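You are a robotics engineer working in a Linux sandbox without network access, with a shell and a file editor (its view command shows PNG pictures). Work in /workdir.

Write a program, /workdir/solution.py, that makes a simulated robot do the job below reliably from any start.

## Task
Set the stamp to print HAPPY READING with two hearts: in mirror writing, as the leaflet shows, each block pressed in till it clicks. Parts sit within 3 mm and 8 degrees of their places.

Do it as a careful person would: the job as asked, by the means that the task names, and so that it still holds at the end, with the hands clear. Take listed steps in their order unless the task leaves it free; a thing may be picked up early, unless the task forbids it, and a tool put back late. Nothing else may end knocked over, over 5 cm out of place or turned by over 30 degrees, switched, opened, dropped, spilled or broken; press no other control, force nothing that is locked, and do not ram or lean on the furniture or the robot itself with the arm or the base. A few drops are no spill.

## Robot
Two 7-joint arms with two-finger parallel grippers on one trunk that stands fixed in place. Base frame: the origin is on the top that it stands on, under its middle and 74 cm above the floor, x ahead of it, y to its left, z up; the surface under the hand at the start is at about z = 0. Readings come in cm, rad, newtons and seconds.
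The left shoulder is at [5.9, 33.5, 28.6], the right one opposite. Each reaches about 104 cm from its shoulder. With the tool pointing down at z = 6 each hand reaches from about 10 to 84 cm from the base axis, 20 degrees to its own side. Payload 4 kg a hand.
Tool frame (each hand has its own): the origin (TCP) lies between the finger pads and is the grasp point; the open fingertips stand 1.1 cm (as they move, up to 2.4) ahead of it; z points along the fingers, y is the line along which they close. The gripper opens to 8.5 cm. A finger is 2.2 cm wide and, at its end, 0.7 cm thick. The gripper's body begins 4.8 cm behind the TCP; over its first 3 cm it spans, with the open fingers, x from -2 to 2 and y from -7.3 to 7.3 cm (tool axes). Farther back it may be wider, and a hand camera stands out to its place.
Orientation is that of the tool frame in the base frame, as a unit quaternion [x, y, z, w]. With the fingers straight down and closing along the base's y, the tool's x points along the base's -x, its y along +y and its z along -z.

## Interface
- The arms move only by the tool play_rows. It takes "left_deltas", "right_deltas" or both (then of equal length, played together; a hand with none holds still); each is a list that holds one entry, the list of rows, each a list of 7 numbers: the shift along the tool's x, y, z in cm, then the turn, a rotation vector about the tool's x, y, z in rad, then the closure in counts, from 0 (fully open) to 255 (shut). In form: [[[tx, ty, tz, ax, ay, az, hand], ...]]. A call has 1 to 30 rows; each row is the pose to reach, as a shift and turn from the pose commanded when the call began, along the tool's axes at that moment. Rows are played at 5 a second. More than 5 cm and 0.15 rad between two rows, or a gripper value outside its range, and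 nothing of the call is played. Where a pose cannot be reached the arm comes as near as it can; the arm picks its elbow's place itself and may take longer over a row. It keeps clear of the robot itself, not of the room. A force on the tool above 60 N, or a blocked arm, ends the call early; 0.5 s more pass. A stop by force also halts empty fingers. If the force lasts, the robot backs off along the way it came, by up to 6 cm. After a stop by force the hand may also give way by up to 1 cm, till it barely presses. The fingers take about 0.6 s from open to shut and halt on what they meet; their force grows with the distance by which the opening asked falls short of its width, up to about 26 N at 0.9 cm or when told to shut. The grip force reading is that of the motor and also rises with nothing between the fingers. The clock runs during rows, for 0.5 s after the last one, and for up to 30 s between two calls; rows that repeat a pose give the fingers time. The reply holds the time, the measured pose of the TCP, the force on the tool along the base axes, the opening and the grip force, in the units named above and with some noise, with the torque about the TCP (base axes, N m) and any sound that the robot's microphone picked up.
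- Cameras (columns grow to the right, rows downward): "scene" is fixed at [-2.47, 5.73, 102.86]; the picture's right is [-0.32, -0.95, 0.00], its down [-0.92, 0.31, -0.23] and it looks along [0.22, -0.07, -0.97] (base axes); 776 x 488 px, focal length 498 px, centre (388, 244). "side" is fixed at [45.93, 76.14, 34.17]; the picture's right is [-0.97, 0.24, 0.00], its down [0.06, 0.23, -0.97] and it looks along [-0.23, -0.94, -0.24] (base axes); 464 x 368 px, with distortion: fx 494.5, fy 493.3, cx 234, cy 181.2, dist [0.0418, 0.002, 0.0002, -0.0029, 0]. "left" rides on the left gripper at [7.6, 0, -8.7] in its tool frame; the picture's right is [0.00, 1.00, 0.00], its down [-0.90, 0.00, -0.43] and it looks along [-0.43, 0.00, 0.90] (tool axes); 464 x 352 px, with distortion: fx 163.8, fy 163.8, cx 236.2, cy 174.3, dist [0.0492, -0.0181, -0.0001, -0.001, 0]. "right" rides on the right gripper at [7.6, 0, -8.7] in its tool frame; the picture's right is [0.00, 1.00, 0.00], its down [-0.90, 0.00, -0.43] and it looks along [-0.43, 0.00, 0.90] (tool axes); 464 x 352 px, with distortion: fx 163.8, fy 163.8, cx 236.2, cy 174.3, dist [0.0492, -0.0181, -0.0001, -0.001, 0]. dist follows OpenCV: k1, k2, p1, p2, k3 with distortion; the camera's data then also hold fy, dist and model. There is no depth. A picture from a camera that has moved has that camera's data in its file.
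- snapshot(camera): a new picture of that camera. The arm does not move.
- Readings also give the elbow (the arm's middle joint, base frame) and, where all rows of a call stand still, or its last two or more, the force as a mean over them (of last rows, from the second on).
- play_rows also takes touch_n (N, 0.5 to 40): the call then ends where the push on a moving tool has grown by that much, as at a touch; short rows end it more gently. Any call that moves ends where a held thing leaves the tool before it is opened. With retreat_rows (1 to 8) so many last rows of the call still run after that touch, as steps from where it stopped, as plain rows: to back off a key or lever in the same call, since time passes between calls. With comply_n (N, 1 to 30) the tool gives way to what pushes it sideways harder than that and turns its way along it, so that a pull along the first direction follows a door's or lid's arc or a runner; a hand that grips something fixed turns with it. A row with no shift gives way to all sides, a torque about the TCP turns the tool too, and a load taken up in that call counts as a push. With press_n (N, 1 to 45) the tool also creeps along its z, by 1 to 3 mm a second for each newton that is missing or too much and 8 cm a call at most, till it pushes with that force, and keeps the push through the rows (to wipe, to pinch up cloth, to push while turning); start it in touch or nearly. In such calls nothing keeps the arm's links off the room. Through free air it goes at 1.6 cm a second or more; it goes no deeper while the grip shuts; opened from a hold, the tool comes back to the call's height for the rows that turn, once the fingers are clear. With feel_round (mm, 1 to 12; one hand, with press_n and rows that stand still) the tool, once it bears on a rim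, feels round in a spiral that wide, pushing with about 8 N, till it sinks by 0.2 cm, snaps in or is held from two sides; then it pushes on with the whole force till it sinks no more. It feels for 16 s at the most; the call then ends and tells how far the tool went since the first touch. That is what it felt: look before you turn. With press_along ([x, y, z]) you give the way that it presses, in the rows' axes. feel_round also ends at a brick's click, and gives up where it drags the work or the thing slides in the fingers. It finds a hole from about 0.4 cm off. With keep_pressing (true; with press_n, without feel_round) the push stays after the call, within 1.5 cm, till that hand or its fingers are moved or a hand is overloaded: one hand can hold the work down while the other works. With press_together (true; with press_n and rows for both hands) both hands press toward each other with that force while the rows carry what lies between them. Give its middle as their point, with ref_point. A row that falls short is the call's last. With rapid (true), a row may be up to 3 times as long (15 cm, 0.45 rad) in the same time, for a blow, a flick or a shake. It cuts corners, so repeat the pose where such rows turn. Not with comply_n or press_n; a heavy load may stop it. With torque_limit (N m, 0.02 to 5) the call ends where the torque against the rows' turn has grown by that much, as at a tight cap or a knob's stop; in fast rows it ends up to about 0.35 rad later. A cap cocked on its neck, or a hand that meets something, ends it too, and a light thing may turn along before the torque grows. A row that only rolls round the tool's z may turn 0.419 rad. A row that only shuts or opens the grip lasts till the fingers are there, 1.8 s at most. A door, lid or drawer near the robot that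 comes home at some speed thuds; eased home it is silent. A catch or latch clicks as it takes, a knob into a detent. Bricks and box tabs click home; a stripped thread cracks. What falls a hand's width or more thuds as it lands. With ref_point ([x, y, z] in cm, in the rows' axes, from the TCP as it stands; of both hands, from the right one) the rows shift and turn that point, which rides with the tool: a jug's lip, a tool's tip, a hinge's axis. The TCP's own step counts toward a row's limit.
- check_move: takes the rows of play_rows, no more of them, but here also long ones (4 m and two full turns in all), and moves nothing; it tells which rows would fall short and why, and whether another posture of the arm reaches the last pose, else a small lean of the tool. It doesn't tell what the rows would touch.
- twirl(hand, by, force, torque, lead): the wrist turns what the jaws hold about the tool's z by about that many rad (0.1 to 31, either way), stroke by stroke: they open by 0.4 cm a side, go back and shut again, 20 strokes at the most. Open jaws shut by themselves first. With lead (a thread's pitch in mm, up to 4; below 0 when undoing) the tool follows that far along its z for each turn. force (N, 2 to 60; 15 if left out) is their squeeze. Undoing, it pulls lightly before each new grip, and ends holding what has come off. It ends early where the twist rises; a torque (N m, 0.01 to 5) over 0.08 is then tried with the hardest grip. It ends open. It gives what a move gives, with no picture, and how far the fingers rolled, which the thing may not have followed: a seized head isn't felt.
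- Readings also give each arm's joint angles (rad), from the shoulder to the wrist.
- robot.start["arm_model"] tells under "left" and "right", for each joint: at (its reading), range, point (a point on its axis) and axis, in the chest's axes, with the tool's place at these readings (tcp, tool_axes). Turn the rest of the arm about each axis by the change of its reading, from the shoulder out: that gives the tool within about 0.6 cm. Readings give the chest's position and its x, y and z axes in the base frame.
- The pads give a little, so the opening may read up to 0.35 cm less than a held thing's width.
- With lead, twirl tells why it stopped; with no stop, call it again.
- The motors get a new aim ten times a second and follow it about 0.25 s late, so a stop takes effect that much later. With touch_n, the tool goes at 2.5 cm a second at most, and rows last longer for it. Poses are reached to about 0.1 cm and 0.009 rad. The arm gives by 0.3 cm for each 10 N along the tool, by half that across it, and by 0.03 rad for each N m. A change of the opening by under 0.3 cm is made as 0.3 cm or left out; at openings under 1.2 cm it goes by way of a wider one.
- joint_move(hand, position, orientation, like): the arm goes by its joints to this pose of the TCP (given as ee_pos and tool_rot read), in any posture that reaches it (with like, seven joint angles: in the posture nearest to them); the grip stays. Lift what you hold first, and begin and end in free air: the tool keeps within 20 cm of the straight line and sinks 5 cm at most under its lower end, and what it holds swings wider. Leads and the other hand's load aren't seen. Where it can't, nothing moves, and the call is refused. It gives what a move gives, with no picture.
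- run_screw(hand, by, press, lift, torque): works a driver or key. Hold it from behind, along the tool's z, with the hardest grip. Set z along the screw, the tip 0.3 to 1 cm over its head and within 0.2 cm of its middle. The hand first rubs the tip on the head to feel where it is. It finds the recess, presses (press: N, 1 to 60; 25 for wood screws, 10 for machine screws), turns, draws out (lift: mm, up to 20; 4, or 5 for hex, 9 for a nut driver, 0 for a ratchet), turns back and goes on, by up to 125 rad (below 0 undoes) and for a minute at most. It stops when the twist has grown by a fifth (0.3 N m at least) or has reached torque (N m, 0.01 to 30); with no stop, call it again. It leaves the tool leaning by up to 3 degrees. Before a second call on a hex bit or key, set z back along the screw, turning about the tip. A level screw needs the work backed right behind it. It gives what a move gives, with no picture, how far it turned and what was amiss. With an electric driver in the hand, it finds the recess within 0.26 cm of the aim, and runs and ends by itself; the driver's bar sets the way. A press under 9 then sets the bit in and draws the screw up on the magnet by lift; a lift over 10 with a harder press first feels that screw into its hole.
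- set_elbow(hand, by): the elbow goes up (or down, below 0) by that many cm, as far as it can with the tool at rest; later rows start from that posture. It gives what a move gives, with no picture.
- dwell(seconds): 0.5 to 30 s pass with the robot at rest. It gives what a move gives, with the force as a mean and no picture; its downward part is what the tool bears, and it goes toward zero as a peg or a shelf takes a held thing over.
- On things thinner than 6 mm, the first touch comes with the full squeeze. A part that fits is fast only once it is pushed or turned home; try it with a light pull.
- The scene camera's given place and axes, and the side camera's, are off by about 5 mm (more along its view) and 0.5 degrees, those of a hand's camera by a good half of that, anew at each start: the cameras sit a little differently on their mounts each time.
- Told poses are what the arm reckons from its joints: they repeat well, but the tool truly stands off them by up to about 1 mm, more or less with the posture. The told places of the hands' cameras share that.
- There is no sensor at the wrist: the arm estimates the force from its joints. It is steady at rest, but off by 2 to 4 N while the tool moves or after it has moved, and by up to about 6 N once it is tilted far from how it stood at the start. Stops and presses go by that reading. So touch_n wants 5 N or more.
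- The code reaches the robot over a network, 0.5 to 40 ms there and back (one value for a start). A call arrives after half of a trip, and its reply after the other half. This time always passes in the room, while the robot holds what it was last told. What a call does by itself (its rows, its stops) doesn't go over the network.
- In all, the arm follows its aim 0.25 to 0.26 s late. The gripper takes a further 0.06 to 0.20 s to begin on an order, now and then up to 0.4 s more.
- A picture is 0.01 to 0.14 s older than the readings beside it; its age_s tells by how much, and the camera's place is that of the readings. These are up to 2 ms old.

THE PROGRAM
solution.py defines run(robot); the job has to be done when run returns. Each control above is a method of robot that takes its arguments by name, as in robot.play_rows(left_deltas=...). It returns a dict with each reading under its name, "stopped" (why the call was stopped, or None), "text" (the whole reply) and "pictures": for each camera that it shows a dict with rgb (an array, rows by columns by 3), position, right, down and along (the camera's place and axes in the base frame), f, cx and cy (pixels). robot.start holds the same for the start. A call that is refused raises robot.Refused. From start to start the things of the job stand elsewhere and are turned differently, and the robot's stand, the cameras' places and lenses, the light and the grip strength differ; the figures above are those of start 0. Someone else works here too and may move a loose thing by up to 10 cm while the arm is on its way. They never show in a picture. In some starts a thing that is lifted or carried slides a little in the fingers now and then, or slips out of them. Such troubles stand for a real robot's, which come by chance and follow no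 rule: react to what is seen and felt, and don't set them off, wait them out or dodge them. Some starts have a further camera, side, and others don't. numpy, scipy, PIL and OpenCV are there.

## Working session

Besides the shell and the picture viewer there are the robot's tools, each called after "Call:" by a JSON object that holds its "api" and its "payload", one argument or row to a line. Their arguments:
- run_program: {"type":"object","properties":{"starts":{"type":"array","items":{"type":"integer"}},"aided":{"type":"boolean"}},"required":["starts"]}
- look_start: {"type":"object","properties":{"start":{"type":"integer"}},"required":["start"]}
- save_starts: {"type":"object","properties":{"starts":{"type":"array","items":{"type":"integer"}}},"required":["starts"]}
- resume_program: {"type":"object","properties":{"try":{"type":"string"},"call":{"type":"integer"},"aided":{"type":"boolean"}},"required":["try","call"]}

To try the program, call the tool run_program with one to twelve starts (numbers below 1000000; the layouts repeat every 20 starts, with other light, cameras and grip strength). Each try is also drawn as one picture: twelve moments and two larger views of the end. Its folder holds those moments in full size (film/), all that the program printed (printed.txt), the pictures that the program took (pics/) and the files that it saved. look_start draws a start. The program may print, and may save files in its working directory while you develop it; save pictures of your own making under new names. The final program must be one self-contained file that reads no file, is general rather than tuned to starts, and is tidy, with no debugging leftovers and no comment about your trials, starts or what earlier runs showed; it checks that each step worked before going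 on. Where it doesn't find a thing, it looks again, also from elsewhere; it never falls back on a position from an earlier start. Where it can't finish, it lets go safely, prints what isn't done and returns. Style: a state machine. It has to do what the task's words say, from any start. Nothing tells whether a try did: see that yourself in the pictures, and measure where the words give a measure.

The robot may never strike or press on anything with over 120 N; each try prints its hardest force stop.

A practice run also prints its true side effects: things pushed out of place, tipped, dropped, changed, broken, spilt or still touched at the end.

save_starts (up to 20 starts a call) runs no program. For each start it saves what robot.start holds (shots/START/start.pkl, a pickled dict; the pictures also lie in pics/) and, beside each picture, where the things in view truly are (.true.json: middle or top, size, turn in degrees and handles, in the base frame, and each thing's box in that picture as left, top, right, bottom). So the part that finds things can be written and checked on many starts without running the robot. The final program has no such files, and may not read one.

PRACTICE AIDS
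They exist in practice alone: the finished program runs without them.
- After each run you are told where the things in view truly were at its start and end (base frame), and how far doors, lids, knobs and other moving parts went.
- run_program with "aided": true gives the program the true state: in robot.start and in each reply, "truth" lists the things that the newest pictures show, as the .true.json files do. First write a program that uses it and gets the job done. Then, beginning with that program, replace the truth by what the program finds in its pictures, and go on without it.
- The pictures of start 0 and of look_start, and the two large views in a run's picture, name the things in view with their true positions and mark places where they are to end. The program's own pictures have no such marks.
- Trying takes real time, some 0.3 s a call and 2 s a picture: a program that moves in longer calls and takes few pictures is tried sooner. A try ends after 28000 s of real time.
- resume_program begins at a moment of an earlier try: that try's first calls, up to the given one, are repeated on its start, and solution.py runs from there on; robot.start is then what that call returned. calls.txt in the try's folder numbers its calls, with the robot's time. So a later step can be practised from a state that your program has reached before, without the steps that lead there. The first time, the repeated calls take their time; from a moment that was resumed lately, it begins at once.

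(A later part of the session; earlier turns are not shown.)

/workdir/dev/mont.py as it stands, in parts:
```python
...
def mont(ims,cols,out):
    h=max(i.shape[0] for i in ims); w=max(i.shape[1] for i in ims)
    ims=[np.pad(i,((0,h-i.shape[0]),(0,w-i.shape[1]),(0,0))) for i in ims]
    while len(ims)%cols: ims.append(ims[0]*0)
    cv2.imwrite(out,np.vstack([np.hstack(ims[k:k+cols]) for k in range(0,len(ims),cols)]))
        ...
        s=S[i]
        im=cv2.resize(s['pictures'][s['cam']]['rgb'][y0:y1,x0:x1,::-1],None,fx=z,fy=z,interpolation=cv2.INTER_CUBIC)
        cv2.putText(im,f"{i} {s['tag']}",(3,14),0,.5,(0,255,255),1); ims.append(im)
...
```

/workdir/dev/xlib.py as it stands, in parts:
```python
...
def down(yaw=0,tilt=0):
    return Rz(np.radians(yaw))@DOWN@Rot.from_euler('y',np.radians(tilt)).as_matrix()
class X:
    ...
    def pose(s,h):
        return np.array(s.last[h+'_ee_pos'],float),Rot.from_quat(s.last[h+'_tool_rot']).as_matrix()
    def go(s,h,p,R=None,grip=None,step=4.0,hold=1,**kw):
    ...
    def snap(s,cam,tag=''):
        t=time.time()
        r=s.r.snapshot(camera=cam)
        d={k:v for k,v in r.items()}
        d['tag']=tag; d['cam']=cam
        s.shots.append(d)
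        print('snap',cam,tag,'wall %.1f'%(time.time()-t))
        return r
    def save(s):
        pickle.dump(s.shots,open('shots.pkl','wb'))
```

View /workdir/dev/a.png

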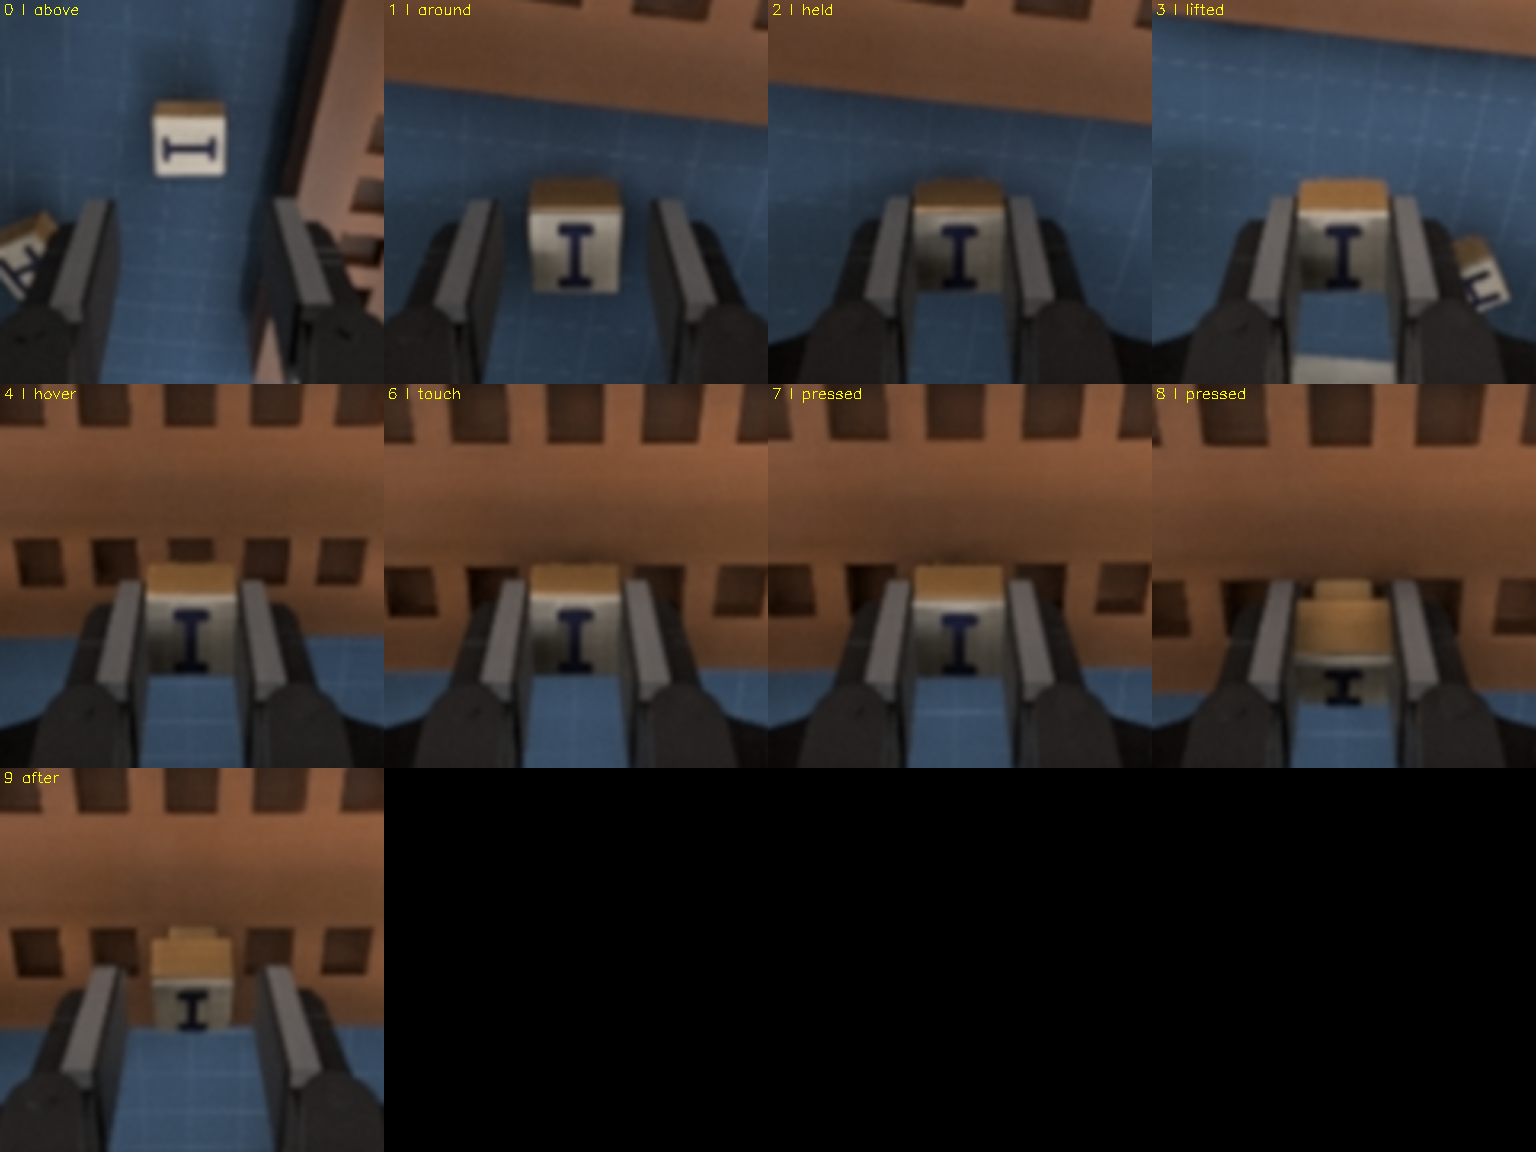

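```bash
cd /workdir; cat > dev/cam.py <<'EOF'
import numpy as np, cv2, pickle
def proj(p,P):
    R=np.array([p['right'],p['down'],p['along']],float)
    c=(np.asarray(P,float)-p['position'])@R.T
    x=c[...,0]/c[...,2]; y=c[...,1]/c[...,2]
    k1,k2,p1,p2,k3=p.get('dist',np.zeros(5))
    r=x*x+y*y; g=1+r*(k1+r*(k2+r*k3))
    u=x*g+2*p1*x*y+p2*(r+2*x*x); v=y*g+p1*(r+2*y*y)+2*p2*x*y
    return np.stack([p['f']*u+p['cx'],p.get('fy',p['f'])*v+p['cy']],-1)
def rect(p,z,xr,yr,s):
    xs=np.arange(xr[1],xr[0],-1/s); ys=np.arange(yr[1],yr[0],-1/s)
    X,Y=np.meshgrid(xs,ys,indexing='ij')
    uv=proj(p,np.stack([X,Y,X*0+z],-1)).astype(np.float32)
    return cv2.remap(np.ascontiguousarray(p['rgb'][:,:,::-1]),uv[...,0],uv[...,1],cv2.INTER_CUBIC)
def ray(p,uv):
    K=np.array([[p['f'],0,p['cx']],[0,p.get('fy',p['f']),p['cy']],[0,0,1.]])
    n=cv2.undistortPoints(np.array(uv,float).reshape(-1,1,2),K,np.array(p.get('dist',np.zeros(5))))[:,0]
    R=np.array([p['right'],p['down'],p['along']],float)
    return np.c_[n,np.ones(len(n))]@R
def onz(p,uv,z):
    d=ray(p,uv); return p['position']+d*((z-p['position'][2])/d[:,2:3])
EOF
python3 - <<'EOF'
import sys; sys.path.insert(0,'dev')
from cam import *; from mont import mont
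S=pickle.load(open('runs/003_start3/shots.pkl','rb'))
ims=[rect(S[i]['pictures']['right'],3.4,(23.5,35.5),(-5.5,14.5),40) for i in (0,1)]
a=np.vstack(ims)
for i in (0,1):
    g=ims[i][:,:,2].astype(float)
    def edges(prof,off,sg):
        d=np.abs(np.gradient(cv2.GaussianBlur(prof[None],(0,0),1.5)[0])); out=[]
        for k in range(2,len(d)-2):
            if d[k]>3 and d[k]>=d[k-1] and d[k]>d[k+1]: out.append(round(off-(k+.5*(d[k-1]-d[k+1])/(d[k-1]-2*d[k]+d[k+1]))/40,2))
        return out
    print('x',edges(g[:,385:415].mean(1),6,1)); print('x',edges(g[:,560:590].mean(1),6,1))
    print('y',edges(g[125:155].mean(0),10,1)); print('y',edges(g[325:355].mean(0),10,1))
ims=[]
for i in (0,3,5,9,18,14):
    s=pickle.load(open(f'shots/{i}/start.pkl','rb'))
    im=rect(s['pictures']['scene'],0,(-20,85),(-95,70),3)
    for y in range(-90,70,10):
        cv2.line(im,((70-y)*3,0),((70-y)*3,8),(0,255,255)); cv2.putText(im,str(y),((70-y)*3-10,20),0,.3,(0,255,255))
    for x in range(-10,80,10):
        cv2.putText(im,'-'+str(x),(0,(85-x)*3+3),0,.3,(0,255,255))
    ims.append(im)
mont(ims,2,'dev/b.png'); cv2.imwrite('dev/a.png',a)
EOF
```

```text
x [np.float64(3.2), np.float64(1.53), np.float64(-1.81), np.float64(-3.53), np.float64(-5.41)]
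x [np.float64(5.09), np.float64(3.2), np.float64(1.53), np.float64(-1.8), np.float64(-3.53), np.float64(-5.41)]
y [np.float64(9.18), np.float64(7.42), np.float64(6.03), np.float64(5.15), np.float64(3.77), np.float64(2.89), np.float64(1.48), np.float64(0.61), np.float64(-0.8), np.float64(-1.69), np.float64(-3.06), np.float64(-3.94), np.float64(-5.35), np.float64(-6.25), np.float64(-7.64), np.float64(-9.43)]
y [np.float64(9.2), np.float64(7.42), np.float64(6.03), np.float64(5.16), np.float64(3.76), np.float64(2.89), np.float64(1.49), np.float64(0.6), np.float64(-0.76), np.float64(-1.66), np.float64(-3.07), np.float64(-3.95), np.float64(-5.34), np.float64(-6.23), np.float64(-7.64), np.float64(-9.43)]
x [np.float64(5.24), np.float64(3.37), np.float64(1.64), np.float64(-1.67), np.float64(-2.94), np.float64(-3.4), np.float64(-5.28)]
x [np.float64(5.23), np.float64(3.35), np.float64(1.65), np.float64(-1.72), np.float64(-2.94), np.float64(-3.42), np.float64(-5.29)]
y [np.float64(9.4), np.float64(9.29), np.float64(7.45), np.float64(6.18), np.float64(5.23), np.float64(3.82), np.float64(2.99), np.float64(1.61), np.float64(0.7), np.float64(-0.71), np.float64(-1.61), np.float64(-3.0), np.float64(-3.86), np.float64(-5.26), np.float64(-6.13), np.float64(-7.52), np.float64(-9.32)]
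y [np.float64(9.28), np.float64(7.45), np.float64(6.15), np.float64(5.21), np.float64(0.27), np.float64(-0.73), np.float64(-1.59), np.float64(-3.01), np.float64(-3.89), np.float64(-5.27), np.float64(-6.13), np.float64(-7.53), np.float64(-9.32)]
```

View /workdir/dev/a.png

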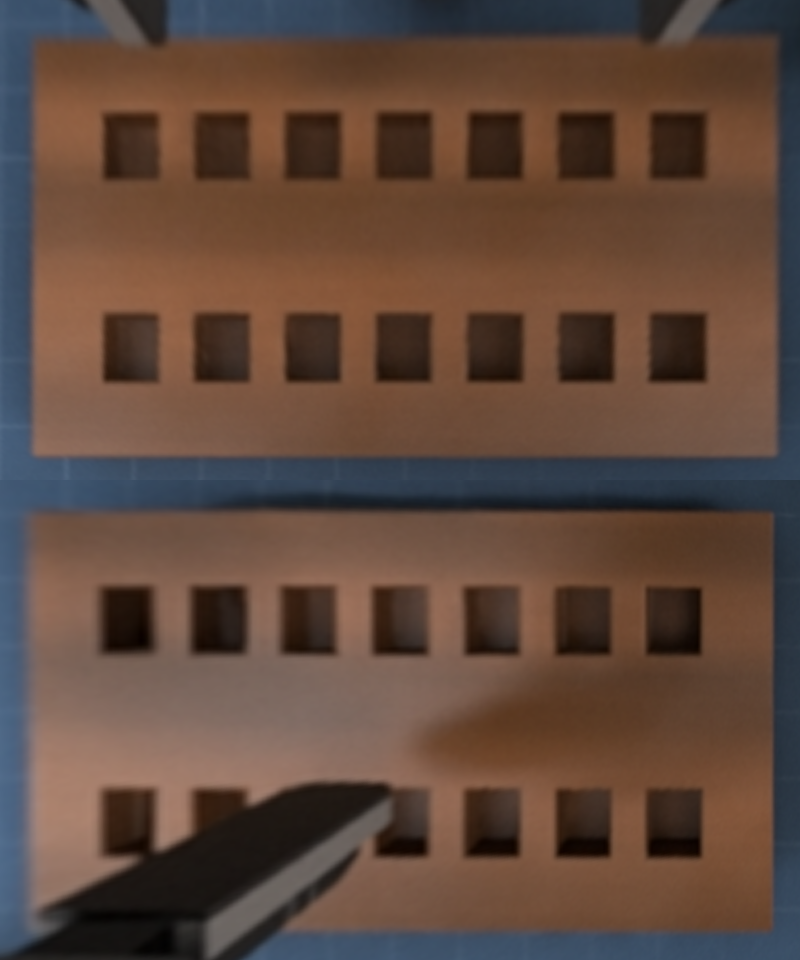

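View /workdir/dev/b.png

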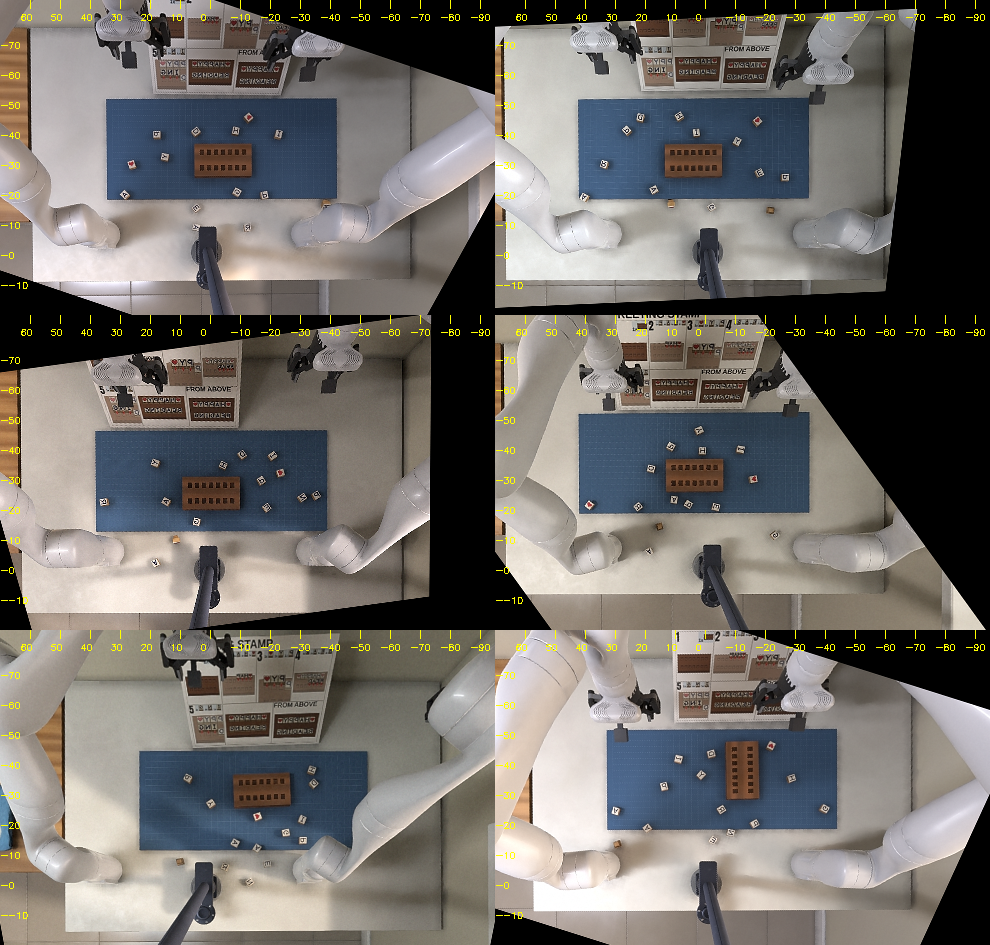

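```bash
cd /workdir; cat > dev/kin.py <<'EOF'
import numpy as np
def spin(axis, angle):
    k = np.asarray(axis, float)
    K = np.array([[0, -k[2], k[1]], [k[2], 0, -k[0]], [-k[1], k[0], 0]])
    a = np.asarray(angle, float)[..., None, None]
    return np.eye(3) + np.sin(a) * K + (1 - np.cos(a)) * (K @ K)
class Chain:
    def __init__(s, model, chest):
        s.at=np.array(model['at']); s.lim=np.array(model['range'])
        s.pt=np.array(model['point'])+chest
        s.ax=np.array(model['axis']); s.ax/=np.linalg.norm(s.ax,axis=1)[:,None]
        s.tcp=np.array(model['tcp'])+chest; s.R=np.array(model['tool_axes']).T
    def fk(s,q):
        q=np.atleast_2d(q); R=np.tile(np.eye(3),(len(q),1,1)); t=np.zeros((len(q),3)); P=[];A=[]
        for j in range(7):
            p=R@s.pt[j]+t; P.append(p); A.append(R@s.ax[j])
            R=R@spin(s.ax[j],q[:,j]-s.at[j]); t=p-R@s.pt[j]
        return R@s.tcp+t,R@s.R,np.stack(P,1),np.stack(A,1)
EOF
python3 - <<'EOF'
import sys; sys.path.insert(0,'dev')
from kin import *; import pickle
np.set_printoptions(precision=3,suppress=True,linewidth=150)
s=pickle.load(open('shots/3/start.pkl','rb'))
for h in ('left','right'):
    c=Chain(s['arm_model'][h],s['chest position'])
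    p,R,P,A=c.fk(np.zeros(7)); print(p,R,P,A)
a=np.array([0.309,1.068,-1.189,1.777,1.112,1.14,1.255]); b=np.array([1.175,0.304,0.52,2.119,-0.22,0.773,-0.688])
p,R,P,A=c.fk(a+(b-a)*np.linspace(0,1,9)[:,None]); print(np.c_[p,R[:,:,2]])
EOF
cat > solution.py <<'EOF'
import sys; sys.path.insert(0,'/workdir/dev')
from xlib import *
def blk(r,i): 
    t=[o for o in r['truth'] if o['name']=='stamp block'][i]; m=r['truth'][0]
    return (t['centre'],t['yaw'],t['tilt'],'mount',m['centre'],m['yaw'])
def extra(r): return [l for l in r['text'].split('\n') if not l.startswith(('left','right_','right joints','chest','clock'))]
def run(robot):
    x=X(robot)
    x.go('left',[35,40,25],down())
    x.go('right',[38.5,3.5,10],down(-83),grip=150)
    x.go('right',[38.5,3.5,4.4],step=2)
    x.go('right',[38.5,3.5,4.4],grip=255)
    x.go('right',[38.5,3.5,9])
    x.go('right',[32,4.5,7.6],down(-90))
    x.snap('right','hover')
    for dx,dy in [(0,0),(.05,0),(.1,0),(.15,0),(.2,0),(-.05,0),(-.1,0),(-.15,0),(0,.05),(0,.1),(0,.15),(0,-.05),(0,-.1),(0,-.15)]:
        x.go('right',[32+dx,4.5+dy,7.3])
        c=x.cmd['right']
        r=x.go('right',[32+dx,4.5+dy,6.65],step=0.15)
        print('   =>',dx,dy,blk(r,11),extra(r))
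        x.go('right',[32+dx,4.5+dy,7.3])
    x.save()
EOF
```

```text
[[  5.983  32.867 133.074]] [[[-1.  0. -0.]
  [-0. -1. -0.]
  [-0. -0.  1.]]] [[[  6.     33.01   15.77 ]
  [  5.995  33.548  28.6  ]
  [  5.997  34.18   49.646]
  [  5.99   33.55   70.681]
  [  5.984  32.912  91.525]
  [  5.983  32.89  102.124]
  [  5.984  32.873 118.874]]] [[[ 0.  0. -1.]
  [-0.  1.  0.]
  [-0.  0.  1.]
  [-0.  1. -0.]
  [-0.  0.  1.]
  [-0.  1. -0.]
  [-0. -0.  1.]]]
[[  5.986 -32.85  133.059]] [[[-1. -0. -0.]
  [ 0. -1.  0.]
  [-0.  0.  1.]]] [[[  6.    -32.99   15.77 ]
  [  5.999 -33.532  28.6  ]
  [  6.002 -34.17   49.64 ]
  [  6.004 -33.532  70.678]
  [  6.005 -32.892  91.516]
  [  5.999 -32.868 102.109]
  [  5.989 -32.852 118.859]]] [[[ 0.  0.  1.]
  [ 0.  1.  0.]
  [-0. -0. -1.]
  [ 0.  1. -0.]
  [ 0. -0. -1.]
  [ 0.  1. -0.]
  [ 0. -0. -1.]]]
[[ 32.052   4.547   5.819   0.003   0.     -1.   ]
 [ 29.804  -0.144   4.143  -0.01   -0.16   -0.987]
 [ 28.629  -4.451   3.949  -0.019  -0.28   -0.96 ]
 [ 28.068  -7.879   4.816  -0.03   -0.353  -0.935]
 [ 27.84  -10.201   6.313  -0.044  -0.375  -0.926]
 [ 27.855 -11.392   8.134  -0.056  -0.346  -0.937]
 [ 28.156 -11.569  10.158  -0.057  -0.269  -0.961]
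 [ 28.835 -10.972  12.418  -0.041  -0.15   -0.988]
 [ 29.962  -9.952  15.013  -0.005   0.     -1.   ]]
```

Call:
{"api": "run_program", "payload": {
  "starts": [3],
  "aided": true
}}

```text
start 3: the program ran to its end; ended at 60 s after 49 calls; force stops 0; side effects: stamp sort11 is still touched; picture: runs/005_start3/film.png
truly, at the start (base frame, cm): stamp mount middle [29.5, 4.5, 2.1], turned -90.0 degrees; stamp block middle [42.1, -16.2, 2.1], turned -51.0 degrees; stamp block middle [43.8, 9.0, 2.1], turned -147.0 degrees; stamp block middle [20.2, 17.3, 2.1], turned -154.0 degrees; stamp block middle [39.4, 26.0, 2.1], turned 132.0 degrees; stamp block middle [24.0, -25.1, 2.1], turned 0.0 degrees; stamp block middle [35.6, -9.6, 2.1], turned -118.0 degrees; stamp block middle [15.9, 11.8, 1.1], turned -174.0 degrees; stamp block middle [28.5, 33.4, 2.1], turned 74.0 degrees; stamp block middle [25.5, -16.8, 2.1], turned 115.0 degrees; stamp block middle [17.8, 40.0, 2.1], turned 60.0 degrees; stamp block middle [43.5, 21.6, 2.1], turned -102.0 degrees; stamp block middle [38.5, 3.5, 2.1], turned -83.0 degrees; stamp block middle [13.5, -20.7, 1.3], turned 174.0 degrees; stamp block middle [14.6, -1.4, 1.3], turned 33.0 degrees; greeting stamp leaflet middle [62.8, 0.6, 13.3], turned -90.0 degrees
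truly, at the end (base frame, cm): stamp mount middle [29.4, 4.5, 2.1], turned -90.0 degrees; stamp block middle [42.1, -16.2, 2.1], turned -51.0 degrees; stamp block middle [43.8, 9.0, 2.1], turned -147.0 degrees; stamp block middle [20.2, 17.3, 2.1], turned -154.0 degrees; stamp block middle [39.4, 26.0, 2.1], turned 132.0 degrees; stamp block middle [24.0, -25.1, 2.1], turned 0.0 degrees; stamp block middle [35.6, -9.6, 2.1], turned -118.0 degrees; stamp block middle [15.9, 11.8, 1.1], turned -174.0 degrees; stamp block middle [28.5, 33.4, 2.1], turned 74.0 degrees; stamp block middle [25.5, -16.8, 2.1], turned 115.0 degrees; stamp block middle [17.8, 40.0, 2.1], turned 60.0 degrees; stamp block middle [43.5, 21.6, 2.1], turned -102.0 degrees; stamp block middle [32.0, 4.3, 4.9], turned -90.0 degrees; stamp block middle [13.5, -20.7, 1.3], turned 174.0 degrees; stamp block middle [14.6, -1.4, 1.3], turned 33.0 degrees; project board middle [34.0, 4.5, 0.4], turned -90.0 degrees
[32.   4.6  7.3] err [-0.07  0.    0.01] [-0.0014 -0.0014  0.0028] stop None F [0.0, 1.4, -0.7] w 2.26 28.7 clk 43.0 wall 1.0 []
go right [32.    4.6   6.65] err [-0.05 -0.02  0.28] [-0.0042 -0.0014 -0.    ] stop None F [-1.6, 0.5, 5.7] w 2.26 28.7 clk 44.8 wall 2.5 []
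   => 0 0.1 ([32.0, 4.6, 4.6], -90.0, 0, 'mount', [29.4, 4.5, 2.1], -90.0) []
go right [32.   4.6  7.3] err [-0.08 -0.03  0.05] [-0.0014 -0.0014  0.0028] stop None F [-1.1, 3.2, -0.8] w 2.26 29.1 clk 45.7 wall 1.2 []
go right [32.    4.65  7.3 ] err [-0.07  0.02  0.01] [-0.0014 -0.0014  0.0028] stop None F [-1.3, 3.0, -0.9] w 2.26 29.1 clk 46.6 wall 1.1 []
go right [32.    4.65  6.65] err [-0.07  0.03  0.37] [-0.0014 -0.0042  0.0028] stop None F [-2.1, 0.8, 6.0] w 2.26 29.0 clk 48.3 wall 2.4 []
   => 0 0.15 ([32.0, 4.7, 4.6], -90.0, 0, 'mount', [29.4, 4.5, 2.1], -90.0) []
go right [32.    4.65  7.3 ] err [-0.06  0.01  0.05] [-0.0014 -0.0014  0.0028] stop None F [-1.1, 1.6, -1.2] w 2.26 29.1 clk 49.2 wall 1.3 []
go right [32.    4.45  7.3 ] err [-0.06  0.01  0.04] [-0.0014 -0.0014  0.0028] stop None F [-0.4, 1.3, -0.6] w 2.26 29.0 clk 50.2 wall 1.0 []
go right [32.    4.45  6.65] err [-0.09  0.02  0.03] [-0.0028 -0.      0.0028] stop None F [-0.7, 1.3, -0.8] w 2.26 28.8 clk 51.9 wall 2.2 []
   => 0 -0.05 ([31.9, 4.5, 4.3], -90.0, 0, 'mount', [29.4, 4.5, 2.1], -90.0) []
go right [32.    4.45  7.3 ] err [-0.07  0.    0.04] [-0.0014 -0.0014  0.0028] stop None F [-0.4, 0.8, -1.3] w 2.26 29.1 clk 52.8 wall 1.2 []
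go right [32.   4.4  7.3] err [-0.08  0.05  0.02] [-0.0014 -0.0014  0.0028] stop None F [-0.5, 0.9, -1.1] w 2.26 28.8 clk 53.8 wall 1.0 []
go right [32.    4.4   6.65] err [-0.07  0.03  0.04] [-0.0028 -0.      0.0028] stop None F [-0.2, 1.2, -0.7] w 2.26 28.4 clk 55.6 wall 2.6 []
   => 0 -0.1 ([31.9, 4.4, 4.3], -90.0, 0, 'mount', [29.4, 4.5, 2.1], -90.0) []
go right [32.   4.4  7.3] err [-0.07 -0.02  0.05] [-0.0014 -0.0014  0.0028] stop None F [0.6, 1.0, -1.5] w 2.26 29.0 clk 56.5 wall 1.2 []
go right [32.    4.35  7.3 ] err [-0.05 -0.02  0.08] [-0.0014 -0.0014  0.0028] stop None F [0.5, 0.6, -1.2] w 2.26 29.2 clk 57.5 wall 1.0 []
go right [32.    4.35  6.65] err [-0.06  0.04  0.26] [-0.0014 -0.0014 -0.    ] stop None F [-1.2, -0.3, 3.3] w 2.26 28.5 clk 59.2 wall 1.9 []
   => 0 -0.15 ([32.0, 4.4, 4.5], -90.0, 0, 'mount', [29.4, 4.5, 2.1], -90.0) []
go right [32.    4.35  7.3 ] err [-0.06 -0.07  0.01] [-0.0014 -0.0014  0.0028] stop None F [-0.1, 0.1, -1.0] w 2.26 29.0 clk 60.1 wall 1.2 []
```

```bash
cd /workdir; d=$(ls -d runs/*|tail -1); grep -B1 '=>' $d/printed.txt | cut -c1-170 | grep -v '^--'
```

```text
go right [32.    4.5   6.65] err [-0.04 -0.02  0.  ] [-0.0014 -0.0014  0.0028] stop None F [0.0, -0.7, -1.5] w 2.26 28.4 clk 12.6 wall 2.8 []
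   => 0 0 ([32.0, 4.5, 4.3], -90.0, 0, 'mount', [29.5, 4.5, 2.1], -90.0) []
go right [32.05  4.5   6.65] err [-0.04  0.    0.04] [-0.0014 -0.0014  0.0028] stop None F [-1.1, 1.0, -1.6] w 2.26 28.6 clk 16.2 wall 2.5 []
   => 0.05 0 ([32.0, 4.5, 4.3], -90.0, 0, 'mount', [29.5, 4.5, 2.1], -90.0) []
go right [32.1   4.5   6.65] err [-0.1  -0.01  0.02] [-0.0014 -0.0014  0.0028] stop None F [-0.3, 0.4, -1.1] w 2.26 28.6 clk 19.7 wall 2.5 []
   => 0.1 0 ([32.0, 4.5, 4.3], -90.0, 0, 'mount', [29.5, 4.5, 2.1], -90.0) []
go right [32.15  4.5   6.65] err [-0.11  0.01  0.28] [-0.0014 -0.0014  0.0028] stop None F [-1.9, 0.4, 4.0] w 2.26 28.9 clk 23.3 wall 3.0 []
   => 0.15 0 ([32.1, 4.5, 4.5], -90.0, 0, 'mount', [29.5, 4.5, 2.1], -90.0) []
go right [32.2   4.5   6.65] err [-0.02  0.01  0.36] [-0.0028 -0.0028  0.0028] stop None F [-0.8, 0.0, 7.3] w 2.26 28.8 clk 26.9 wall 2.7 []
   => 0.2 0 ([32.2, 4.5, 4.7], -90.0, 0, 'mount', [29.5, 4.5, 2.1], -90.0) []
go right [31.95  4.5   6.65] err [ 0.   -0.01  0.05] [-0.0014 -0.0014  0.0028] stop None F [-0.1, 0.3, -0.8] w 2.26 29.1 clk 30.5 wall 2.6 []
   => -0.05 0 ([32.0, 4.5, 4.3], -90.0, 0, 'mount', [29.5, 4.5, 2.1], -90.0) []
go right [31.9   4.5   6.65] err [0.01 0.02 0.08] [-0.0014 -0.0042 -0.    ] stop None F [1.9, 0.1, 0.2] w 2.26 28.7 clk 34.0 wall 2.9 []
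   => -0.1 0 ([31.9, 4.5, 4.3], -90.0, 0, 'mount', [29.5, 4.5, 2.1], -90.0) []
go right [31.85  4.5   6.65] err [-0.03  0.01 -0.01] [-0.0014 -0.0014  0.0028] stop None F [-0.1, 0.3, -1.0] w 2.26 28.9 clk 37.6 wall 2.6 []
   => -0.15 0 ([31.8, 4.5, 4.3], -90.0, 0, 'mount', [29.4, 4.5, 2.1], -90.0) []
go right [32.    4.55  6.65] err [-0.11 -0.01  0.23] [-0.0014 -0.0014 -0.    ] stop None F [-1.8, 0.7, 3.8] w 2.26 29.5 clk 41.2 wall 2.8 []
   => 0 0.05 ([31.9, 4.5, 4.5], -90.0, 0, 'mount', [29.4, 4.5, 2.1], -90.0) []
go right [32.    4.6   6.65] err [-0.05 -0.02  0.28] [-0.0042 -0.0014 -0.    ] stop None F [-1.6, 0.5, 5.7] w 2.26 28.7 clk 44.8 wall 2.5 []
   => 0 0.1 ([32.0, 4.6, 4.6], -90.0, 0, 'mount', [29.4, 4.5, 2.1], -90.0) []
go right [32.    4.65  6.65] err [-0.07  0.03  0.37] [-0.0014 -0.0042  0.0028] stop None F [-2.1, 0.8, 6.0] w 2.26 29.0 clk 48.3 wall 2.4 []
   => 0 0.15 ([32.0, 4.7, 4.6], -90.0, 0, 'mount', [29.4, 4.5, 2.1], -90.0) []
go right [32.    4.45  6.65] err [-0.09  0.02  0.03] [-0.0028 -0.      0.0028] stop None F [-0.7, 1.3, -0.8] w 2.26 28.8 clk 51.9 wall 2.2 []
   => 0 -0.05 ([31.9, 4.5, 4.3], -90.0, 0, 'mount', [29.4, 4.5, 2.1], -90.0) []
go right [32.    4.4   6.65] err [-0.07  0.03  0.04] [-0.0028 -0.      0.0028] stop None F [-0.2, 1.2, -0.7] w 2.26 28.4 clk 55.6 wall 2.6 []
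   => 0 -0.1 ([31.9, 4.4, 4.3], -90.0, 0, 'mount', [29.4, 4.5, 2.1], -90.0) []
go right [32.    4.35  6.65] err [-0.06  0.04  0.26] [-0.0014 -0.0014 -0.    ] stop None F [-1.2, -0.3, 3.3] w 2.26 28.5 clk 59.2 wall 1.9 []
   => 0 -0.15 ([32.0, 4.4, 4.5], -90.0, 0, 'mount', [29.4, 4.5, 2.1], -90.0) []
```

```bash
cd /workdir; cat > solution.py <<'EOF'
import sys; sys.path.insert(0,'/workdir/dev')
from xlib import *
def blk(r,i): 
    t=[o for o in r['truth'] if o['name']=='stamp block'][i]; m=r['truth'][0]
    return (t['centre'],t['yaw'],t['tilt'],'mount',m['centre'],m['yaw'])
def extra(r): return [l for l in r['text'].split('\n') if not l.startswith(('left','right_','right joints','chest','clock'))]
def st(r): return r['right_ee_pos'],r['right_ft_force'],r.get('right_mean force'),r['right_width'],r['clock']
def run(robot):
    x=X(robot)
    x.go('left',[35,40,25],down())
    x.go('right',[38.5,3.5,10],down(-83),grip=150)
    x.go('right',[38.5,3.5,4.4],step=2)
    x.go('right',[38.5,3.5,4.4],grip=255)
    x.go('right',[38.5,3.5,9])
    x.go('right',[32,4.47,7.6],down(-90))
    for z in (7.2,6.6,6.3,6.1,5.9,5.7,5.5,5.3,5.1):
        r=x.go('right',[32,4.47,z],step=0.2,hold=2)
        print('   =>',z,st(r),blk(r,11),extra(r))
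        if 'click' in r['text']: print([k for k in r]); break
    x.go('right',[32,4.47,6.2])
    x.go('right',[32,4.47,6.2],grip=160)
    x.go('right',[32,4.47,10]); r=x.snap('right','set'); print('   =>',blk(r,11))
    # second block with feel_round
    x.go('right',[35.6,-9.6,10],down(-118),grip=150)
    x.go('right',[35.6,-9.6,4.4],step=2)
    x.go('right',[35.6,-9.6,4.4],grip=255)
    x.go('right',[35.6,-9.6,9])
    x.go('right',[32.2,0.15,7.2],down(-90))
    r=robot.play_rows(right_deltas=[[[0,0,0,0,0,0,255]]*5],press_n=10,feel_round=4); print('   => feel',st(r),blk(r,5),extra(r))
    r=robot.play_rows(right_deltas=[[[0,0,0,0,0,0,255]]*2]); print('   => null',st(r),blk(r,5),extra(r))
    r=robot.play_rows(right_deltas=[[[0,0,0,0,0,0,255]]*8],press_n=30); print('   => press',st(r),blk(r,5),extra(r))
    r=robot.play_rows(right_deltas=[[[0,0,0,0,0,0,255]]*2]); print('   => null',st(r),blk(r,5),extra(r))
    r=robot.play_rows(right_deltas=[[[0,0,0,0,0,0,160]]*2]); print('   => open',st(r),blk(r,5),extra(r))
    r=robot.play_rows(right_deltas=[[[0,0,-2,0,0,0,160],[0,0,-4,0,0,0,160],[0,0,-4,0,0,0,160]]]); print('   => up4',st(r),blk(r,5),extra(r))
    x.last=r; x.cmd['right']=x.pose('right'); x.grip['right']=160
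    x.snap('right','set2')
    # fingertip height, shut, on the mount
    x.go('right',[29.5,9,7],grip=255)
    for z in (6.0,5.8,5.6,5.4,5.2):
        r=x.go('right',[29.5,9,z],step=0.3,hold=2); print('   => tip',z,st(r))
    x.go('right',[29.5,9,15])
    x.save()
EOF
```

```text
(no output)
```

Call:
{"api": "run_program", "payload": {
  "starts": [3],
  "aided": true
}}

```text
start 3: the program ran to its end; ended at 55 s after 38 calls; force stops 0; side effects: none; picture: runs/006_start3/film.png
truly, at the start (base frame, cm): stamp mount middle [29.5, 4.5, 2.1], turned -90.0 degrees; stamp block middle [42.1, -16.2, 2.1], turned -51.0 degrees; stamp block middle [43.8, 9.0, 2.1], turned -147.0 degrees; stamp block middle [20.2, 17.3, 2.1], turned -154.0 degrees; stamp block middle [39.4, 26.0, 2.1], turned 132.0 degrees; stamp block middle [24.0, -25.1, 2.1], turned 0.0 degrees; stamp block middle [35.6, -9.6, 2.1], turned -118.0 degrees; stamp block middle [15.9, 11.8, 1.1], turned -174.0 degrees; stamp block middle [28.5, 33.4, 2.1], turned 74.0 degrees; stamp block middle [25.5, -16.8, 2.1], turned 115.0 degrees; stamp block middle [17.8, 40.0, 2.1], turned 60.0 degrees; stamp block middle [43.5, 21.6, 2.1], turned -102.0 degrees; stamp block middle [38.5, 3.5, 2.1], turned -83.0 degrees; stamp block middle [13.5, -20.7, 1.3], turned 174.0 degrees; stamp block middle [14.6, -1.4, 1.3], turned 33.0 degrees; greeting stamp leaflet middle [62.8, 0.6, 13.3], turned -90.0 degrees
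truly, at the end (base frame, cm): stamp mount middle [29.5, 4.5, 2.1], turned -90.0 degrees; stamp block middle [42.1, -16.2, 2.1], turned -51.0 degrees; stamp block middle [43.8, 9.0, 2.1], turned -147.0 degrees; stamp block middle [20.2, 17.3, 2.1], turned -154.0 degrees; stamp block middle [39.4, 26.0, 2.1], turned 132.0 degrees; stamp block middle [24.0, -25.1, 2.1], turned 0.0 degrees; stamp block middle [32.0, 0.0, 3.9], turned -90.0 degrees; stamp block middle [15.9, 11.8, 1.1], turned -174.0 degrees; stamp block middle [28.5, 33.4, 2.1], turned 74.0 degrees; stamp block middle [25.5, -16.8, 2.1], turned 115.0 degrees; stamp block middle [17.8, 40.0, 2.1], turned 60.0 degrees; stamp block middle [43.5, 21.6, 2.1], turned -102.0 degrees; stamp block middle [32.0, 4.5, 3.9], turned -90.0 degrees; stamp block middle [13.5, -20.7, 1.3], turned 174.0 degrees; stamp block middle [14.6, -1.4, 1.3], turned 33.0 degrees; project board middle [34.0, 4.5, 0.4], turned -90.0 degrees
 [-0.      0.0028  0.0014] stop None F [0.0, 2.0, 0.6] w 2.26 28.7 clk 31.9 wall 1.8 []
   => feel ([31.91, -0.04, 6.31], [0.8, 1.0, 1.1], [0.42, 1.58, 7.9], 2.26, 39.9) ([31.9, 0.0, 4.0], -90.0, 0, 'mount', [29.5, 4.5, 2.1], -90.0) ['the right tool went since the first touch: [-0.25, -0.14, -0.69]', 'stopped in row 5 (right hand): it sank and bears again, or is held from two sides; the commanded pose is now the measured one']
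   => null ([31.92, -0.04, 6.31], [0.6, 1.3, 0.9], [0.66, 1.21, 0.89], 2.26, 40.8) ([31.9, 0.0, 4.0], -90.0, 0, 'mount', [29.5, 4.5, 2.1], -90.0) []
   => press ([31.94, 0.06, 5.8], [-3.8, -3.3, 29.7], [-3.02, -2.75, 23.78], 2.26, 43.0) ([32.0, 0.0, 3.9], -90.0, 0, 'mount', [29.5, 4.5, 2.1], -90.0) ['heard: snap']
   => null ([31.94, 0.06, 5.8], [-3.8, -3.4, 29.3], [-3.81, -3.22, 29.49], 2.26, 43.9) ([32.0, 0.0, 3.9], -90.0, 0, 'mount', [29.5, 4.5, 2.1], -90.0) []
   => open ([31.92, 0.05, 5.8], [0.8, 1.6, 0.1], [0.6, 1.27, 0.54], 3.2, 45.4) ([32.0, 0.0, 3.9], -90.0, 0, 'mount', [29.5, 4.5, 2.1], -90.0) []
   => up4 ([31.86, -0.03, 8.42], [-0.9, 0.6, 0.2], None, 3.2, 46.5) ([32.0, 0.0, 3.9], -90.0, 0, 'mount', [29.5, 4.5, 2.1], -90.0) []
snap right set2 wall 0.4
go right [29.5  9.   7. ] err [-0.01 -0.04 -0.04] [-0.0028  0.     -0.    ] stop None F [-0.6, 0.2, -1.2] w 0.0 23.0 clk 47.9 wall 1.2 []
go right [29.5  9.   6. ] err [0.01 0.01 0.02] [0. 0. 0.] stop None F [-0.8, 0.2, -0.9] w 0.0 23.4 clk 49.6 wall 1.5 []
   => tip 6.0 ([29.51, 9.01, 6.02], [-0.8, 0.2, -0.9], [-0.7, 0.4, -0.95], 0.0, 49.6)
go right [29.5  9.   5.8] err [ 0.    0.   -0.01] [0. 0. 0.] stop None F [-0.8, 0.1, -1.0] w 0.0 23.2 clk 50.8 wall 1.4 []
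   => tip 5.8 ([29.5, 9.0, 5.79], [-0.8, 0.1, -1.0], [-0.65, 0.14, -0.81], 0.0, 50.8)
go right [29.5  9.   5.6] err [0.02 0.03 0.17] [0. 0. 0.] stop None F [-1.2, 0.8, 2.7] w 0.0 19.1 clk 51.9 wall 1.8 []
   => tip 5.6 ([29.52, 9.03, 5.77], [-1.2, 0.8, 2.7], [-1.02, 0.63, 2.58], 0.0, 51.9)
go right [29.5  9.   5.4] err [0.02 0.03 0.37] [0. 0. 0.] stop None F [-1.5, -0.4, 6.7] w 0.0 18.8 clk 53.0 wall 2.0 []
   => tip 5.4 ([29.52, 9.03, 5.77], [-1.5, -0.4, 6.7], [-1.62, -0.28, 6.38], 0.0, 53.0)
go right [29.5  9.   5.2] err [0.02 0.03 0.56] [0. 0. 0.] stop None F [-1.9, -1.2, 8.9] w 0.0 18.9 clk 54.1 wall 2.1 []
   => tip 5.2 ([29.52, 9.03, 5.76], [-1.9, -1.2, 8.9], [-1.92, -1.04, 8.84], 0.0, 54.1)
go right [29.5  9.  15. ] err [ 0.03 -0.01  0.02] [0. 0. 0.] stop None F [0.5, 0.2, -1.3] w 0.0 23.1 clk 55.5 wall 1.7 []
```

```bash
cd /workdir; d=$(ls -d runs/*|tail -1); grep '=>\|^\[' $d/printed.txt | cut -c1-600 | head -24
```

```text
   => 7.2 ([31.96, 4.49, 7.23], [-0.1, -0.2, -2.1], [-0.21, -0.2, -2.06], 2.26, 11.2) ([32.0, 4.5, 4.8], -90.0, 0, 'mount', [29.5, 4.5, 2.1], -90.0) []
   => 6.6 ([31.95, 4.48, 6.65], [0.1, -0.6, -2.2], [0.06, -0.37, -2.34], 2.26, 13.0) ([32.0, 4.5, 4.3], -90.0, 0, 'mount', [29.5, 4.5, 2.1], -90.0) []
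   => 6.3 ([31.97, 4.49, 6.37], [-0.5, -0.5, -1.0], [-0.4, -0.47, -1.13], 2.26, 14.3) ([32.0, 4.5, 4.0], -90.0, 0, 'mount', [29.5, 4.5, 2.1], -90.0) []
   => 6.1 ([31.99, 4.52, 6.36], [-0.6, -1.0, 2.3], [-0.77, -0.96, 2.54], 2.26, 15.6) ([32.0, 4.5, 4.0], -90.0, 0, 'mount', [29.5, 4.5, 2.1], -90.0) []
   => 5.9 ([31.98, 4.53, 6.35], [-0.3, -0.6, 5.9], [-0.33, -0.62, 5.98], 2.26, 16.8) ([32.0, 4.5, 4.0], -90.0, 0, 'mount', [29.5, 4.5, 2.1], -90.0) []
   => 5.7 ([31.97, 4.52, 6.24], [-2.1, -2.3, 9.0], [-2.04, -2.35, 8.87], 2.3, 18.1) ([32.0, 4.5, 3.9], -90.0, 0, 'mount', [29.5, 4.5, 2.1], -90.0) ['heard: snap']
   => 5.5 ([31.97, 4.52, 6.23], [-2.4, -2.9, 12.2], [-2.38, -2.81, 12.38], 2.26, 19.4) ([32.0, 4.5, 3.9], -90.0, 0, 'mount', [29.5, 4.5, 2.1], -90.0) []
   => 5.3 ([31.98, 4.53, 6.23], [-3.2, -4.0, 16.4], [-3.15, -4.02, 16.47], 2.26, 20.7) ([32.0, 4.5, 3.9], -90.0, 0, 'mount', [29.5, 4.5, 2.1], -90.0) []
   => 5.1 ([31.99, 4.53, 6.21], [-3.8, -4.9, 20.0], [-3.85, -5.1, 20.41], 2.26, 22.0) ([32.0, 4.5, 3.9], -90.0, 0, 'mount', [29.5, 4.5, 2.1], -90.0) []
   => ([32.0, 4.5, 3.9], -90.0, 0, 'mount', [29.5, 4.5, 2.1], -90.0)
   => feel ([31.91, -0.04, 6.31], [0.8, 1.0, 1.1], [0.42, 1.58, 7.9], 2.26, 39.9) ([31.9, 0.0, 4.0], -90.0, 0, 'mount', [29.5, 4.5, 2.1], -90.0) ['the right tool went since the first touch: [-0.25, -0.14, -0.69]', 'stopped in row 5 (right hand): it sank and bears again, or is held from two sides; the commanded pose is now the measured one']
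   => null ([31.92, -0.04, 6.31], [0.6, 1.3, 0.9], [0.66, 1.21, 0.89], 2.26, 40.8) ([31.9, 0.0, 4.0], -90.0, 0, 'mount', [29.5, 4.5, 2.1], -90.0) []
   => press ([31.94, 0.06, 5.8], [-3.8, -3.3, 29.7], [-3.02, -2.75, 23.78], 2.26, 43.0) ([32.0, 0.0, 3.9], -90.0, 0, 'mount', [29.5, 4.5, 2.1], -90.0) ['heard: snap']
   => null ([31.94, 0.06, 5.8], [-3.8, -3.4, 29.3], [-3.81, -3.22, 29.49], 2.26, 43.9) ([32.0, 0.0, 3.9], -90.0, 0, 'mount', [29.5, 4.5, 2.1], -90.0) []
   => open ([31.92, 0.05, 5.8], [0.8, 1.6, 0.1], [0.6, 1.27, 0.54], 3.2, 45.4) ([32.0, 0.0, 3.9], -90.0, 0, 'mount', [29.5, 4.5, 2.1], -90.0) []
   => up4 ([31.86, -0.03, 8.42], [-0.9, 0.6, 0.2], None, 3.2, 46.5) ([32.0, 0.0, 3.9], -90.0, 0, 'mount', [29.5, 4.5, 2.1], -90.0) []
   => tip 6.0 ([29.51, 9.01, 6.02], [-0.8, 0.2, -0.9], [-0.7, 0.4, -0.95], 0.0, 49.6)
   => tip 5.8 ([29.5, 9.0, 5.79], [-0.8, 0.1, -1.0], [-0.65, 0.14, -0.81], 0.0, 50.8)
   => tip 5.6 ([29.52, 9.03, 5.77], [-1.2, 0.8, 2.7], [-1.02, 0.63, 2.58], 0.0, 51.9)
   => tip 5.4 ([29.52, 9.03, 5.77], [-1.5, -0.4, 6.7], [-1.62, -0.28, 6.38], 0.0, 53.0)
   => tip 5.2 ([29.52, 9.03, 5.76], [-1.9, -1.2, 8.9], [-1.92, -1.04, 8.84], 0.0, 54.1)
```

```bash
cd /workdir; python3 - <<'EOF'
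import sys; sys.path.insert(0,'dev')
from cam import *; from mont import mont
ims=[]
for i,cam,c in ((1,'side',(0,0,14)),(9,'side',(0,0,14)),(2,'side',(0,0,14)),(2,'scene',(-3,0,10)),(1,'scene',(-3,0,10)),(10,'scene',(-3,0,10))):
    s=pickle.load(open(f'shots/{i}/start.pkl','rb')); p=s['pictures'][cam]
    u=proj(p,c); z=2.4 if cam=='side' else 2.8; W=500
    M=np.array([[z,0,W/2-z*u[0]],[0,z,W/2-z*u[1]]])
    im=cv2.warpAffine(np.ascontiguousarray(p['rgb'][:,:,::-1]),M,(W,W),flags=cv2.INTER_CUBIC)
    def pl(P,col): cv2.polylines(im,[np.int32(proj(p,P)@M[:,:2].T+M[:,2])],False,col,1)
    a=np.linspace(0,6.3,40)
    for zz in (0,4.5): pl(np.c_[5.2*np.cos(a),5.2*np.sin(a),a*0+zz],(0,255,0))
    for zz in (9,11): pl(np.array([[7,2.6,zz],[7,-2.6,zz],[-11,-2.6,zz],[-11,2.6,zz],[7,2.6,zz]]),(0,255,255))
    pl(np.array([[0,0,11],[-20,0,70]]),(0,0,255))
    for yy in (33,-33):
        for zz in (0,15.8): pl(np.c_[6+4.6*np.cos(a),yy+4.6*np.sin(a),a*0+zz],(255,0,255))
    ims.append(im)
mont(ims,3,'dev/a.png')
EOF
```

```text
(no output)
```

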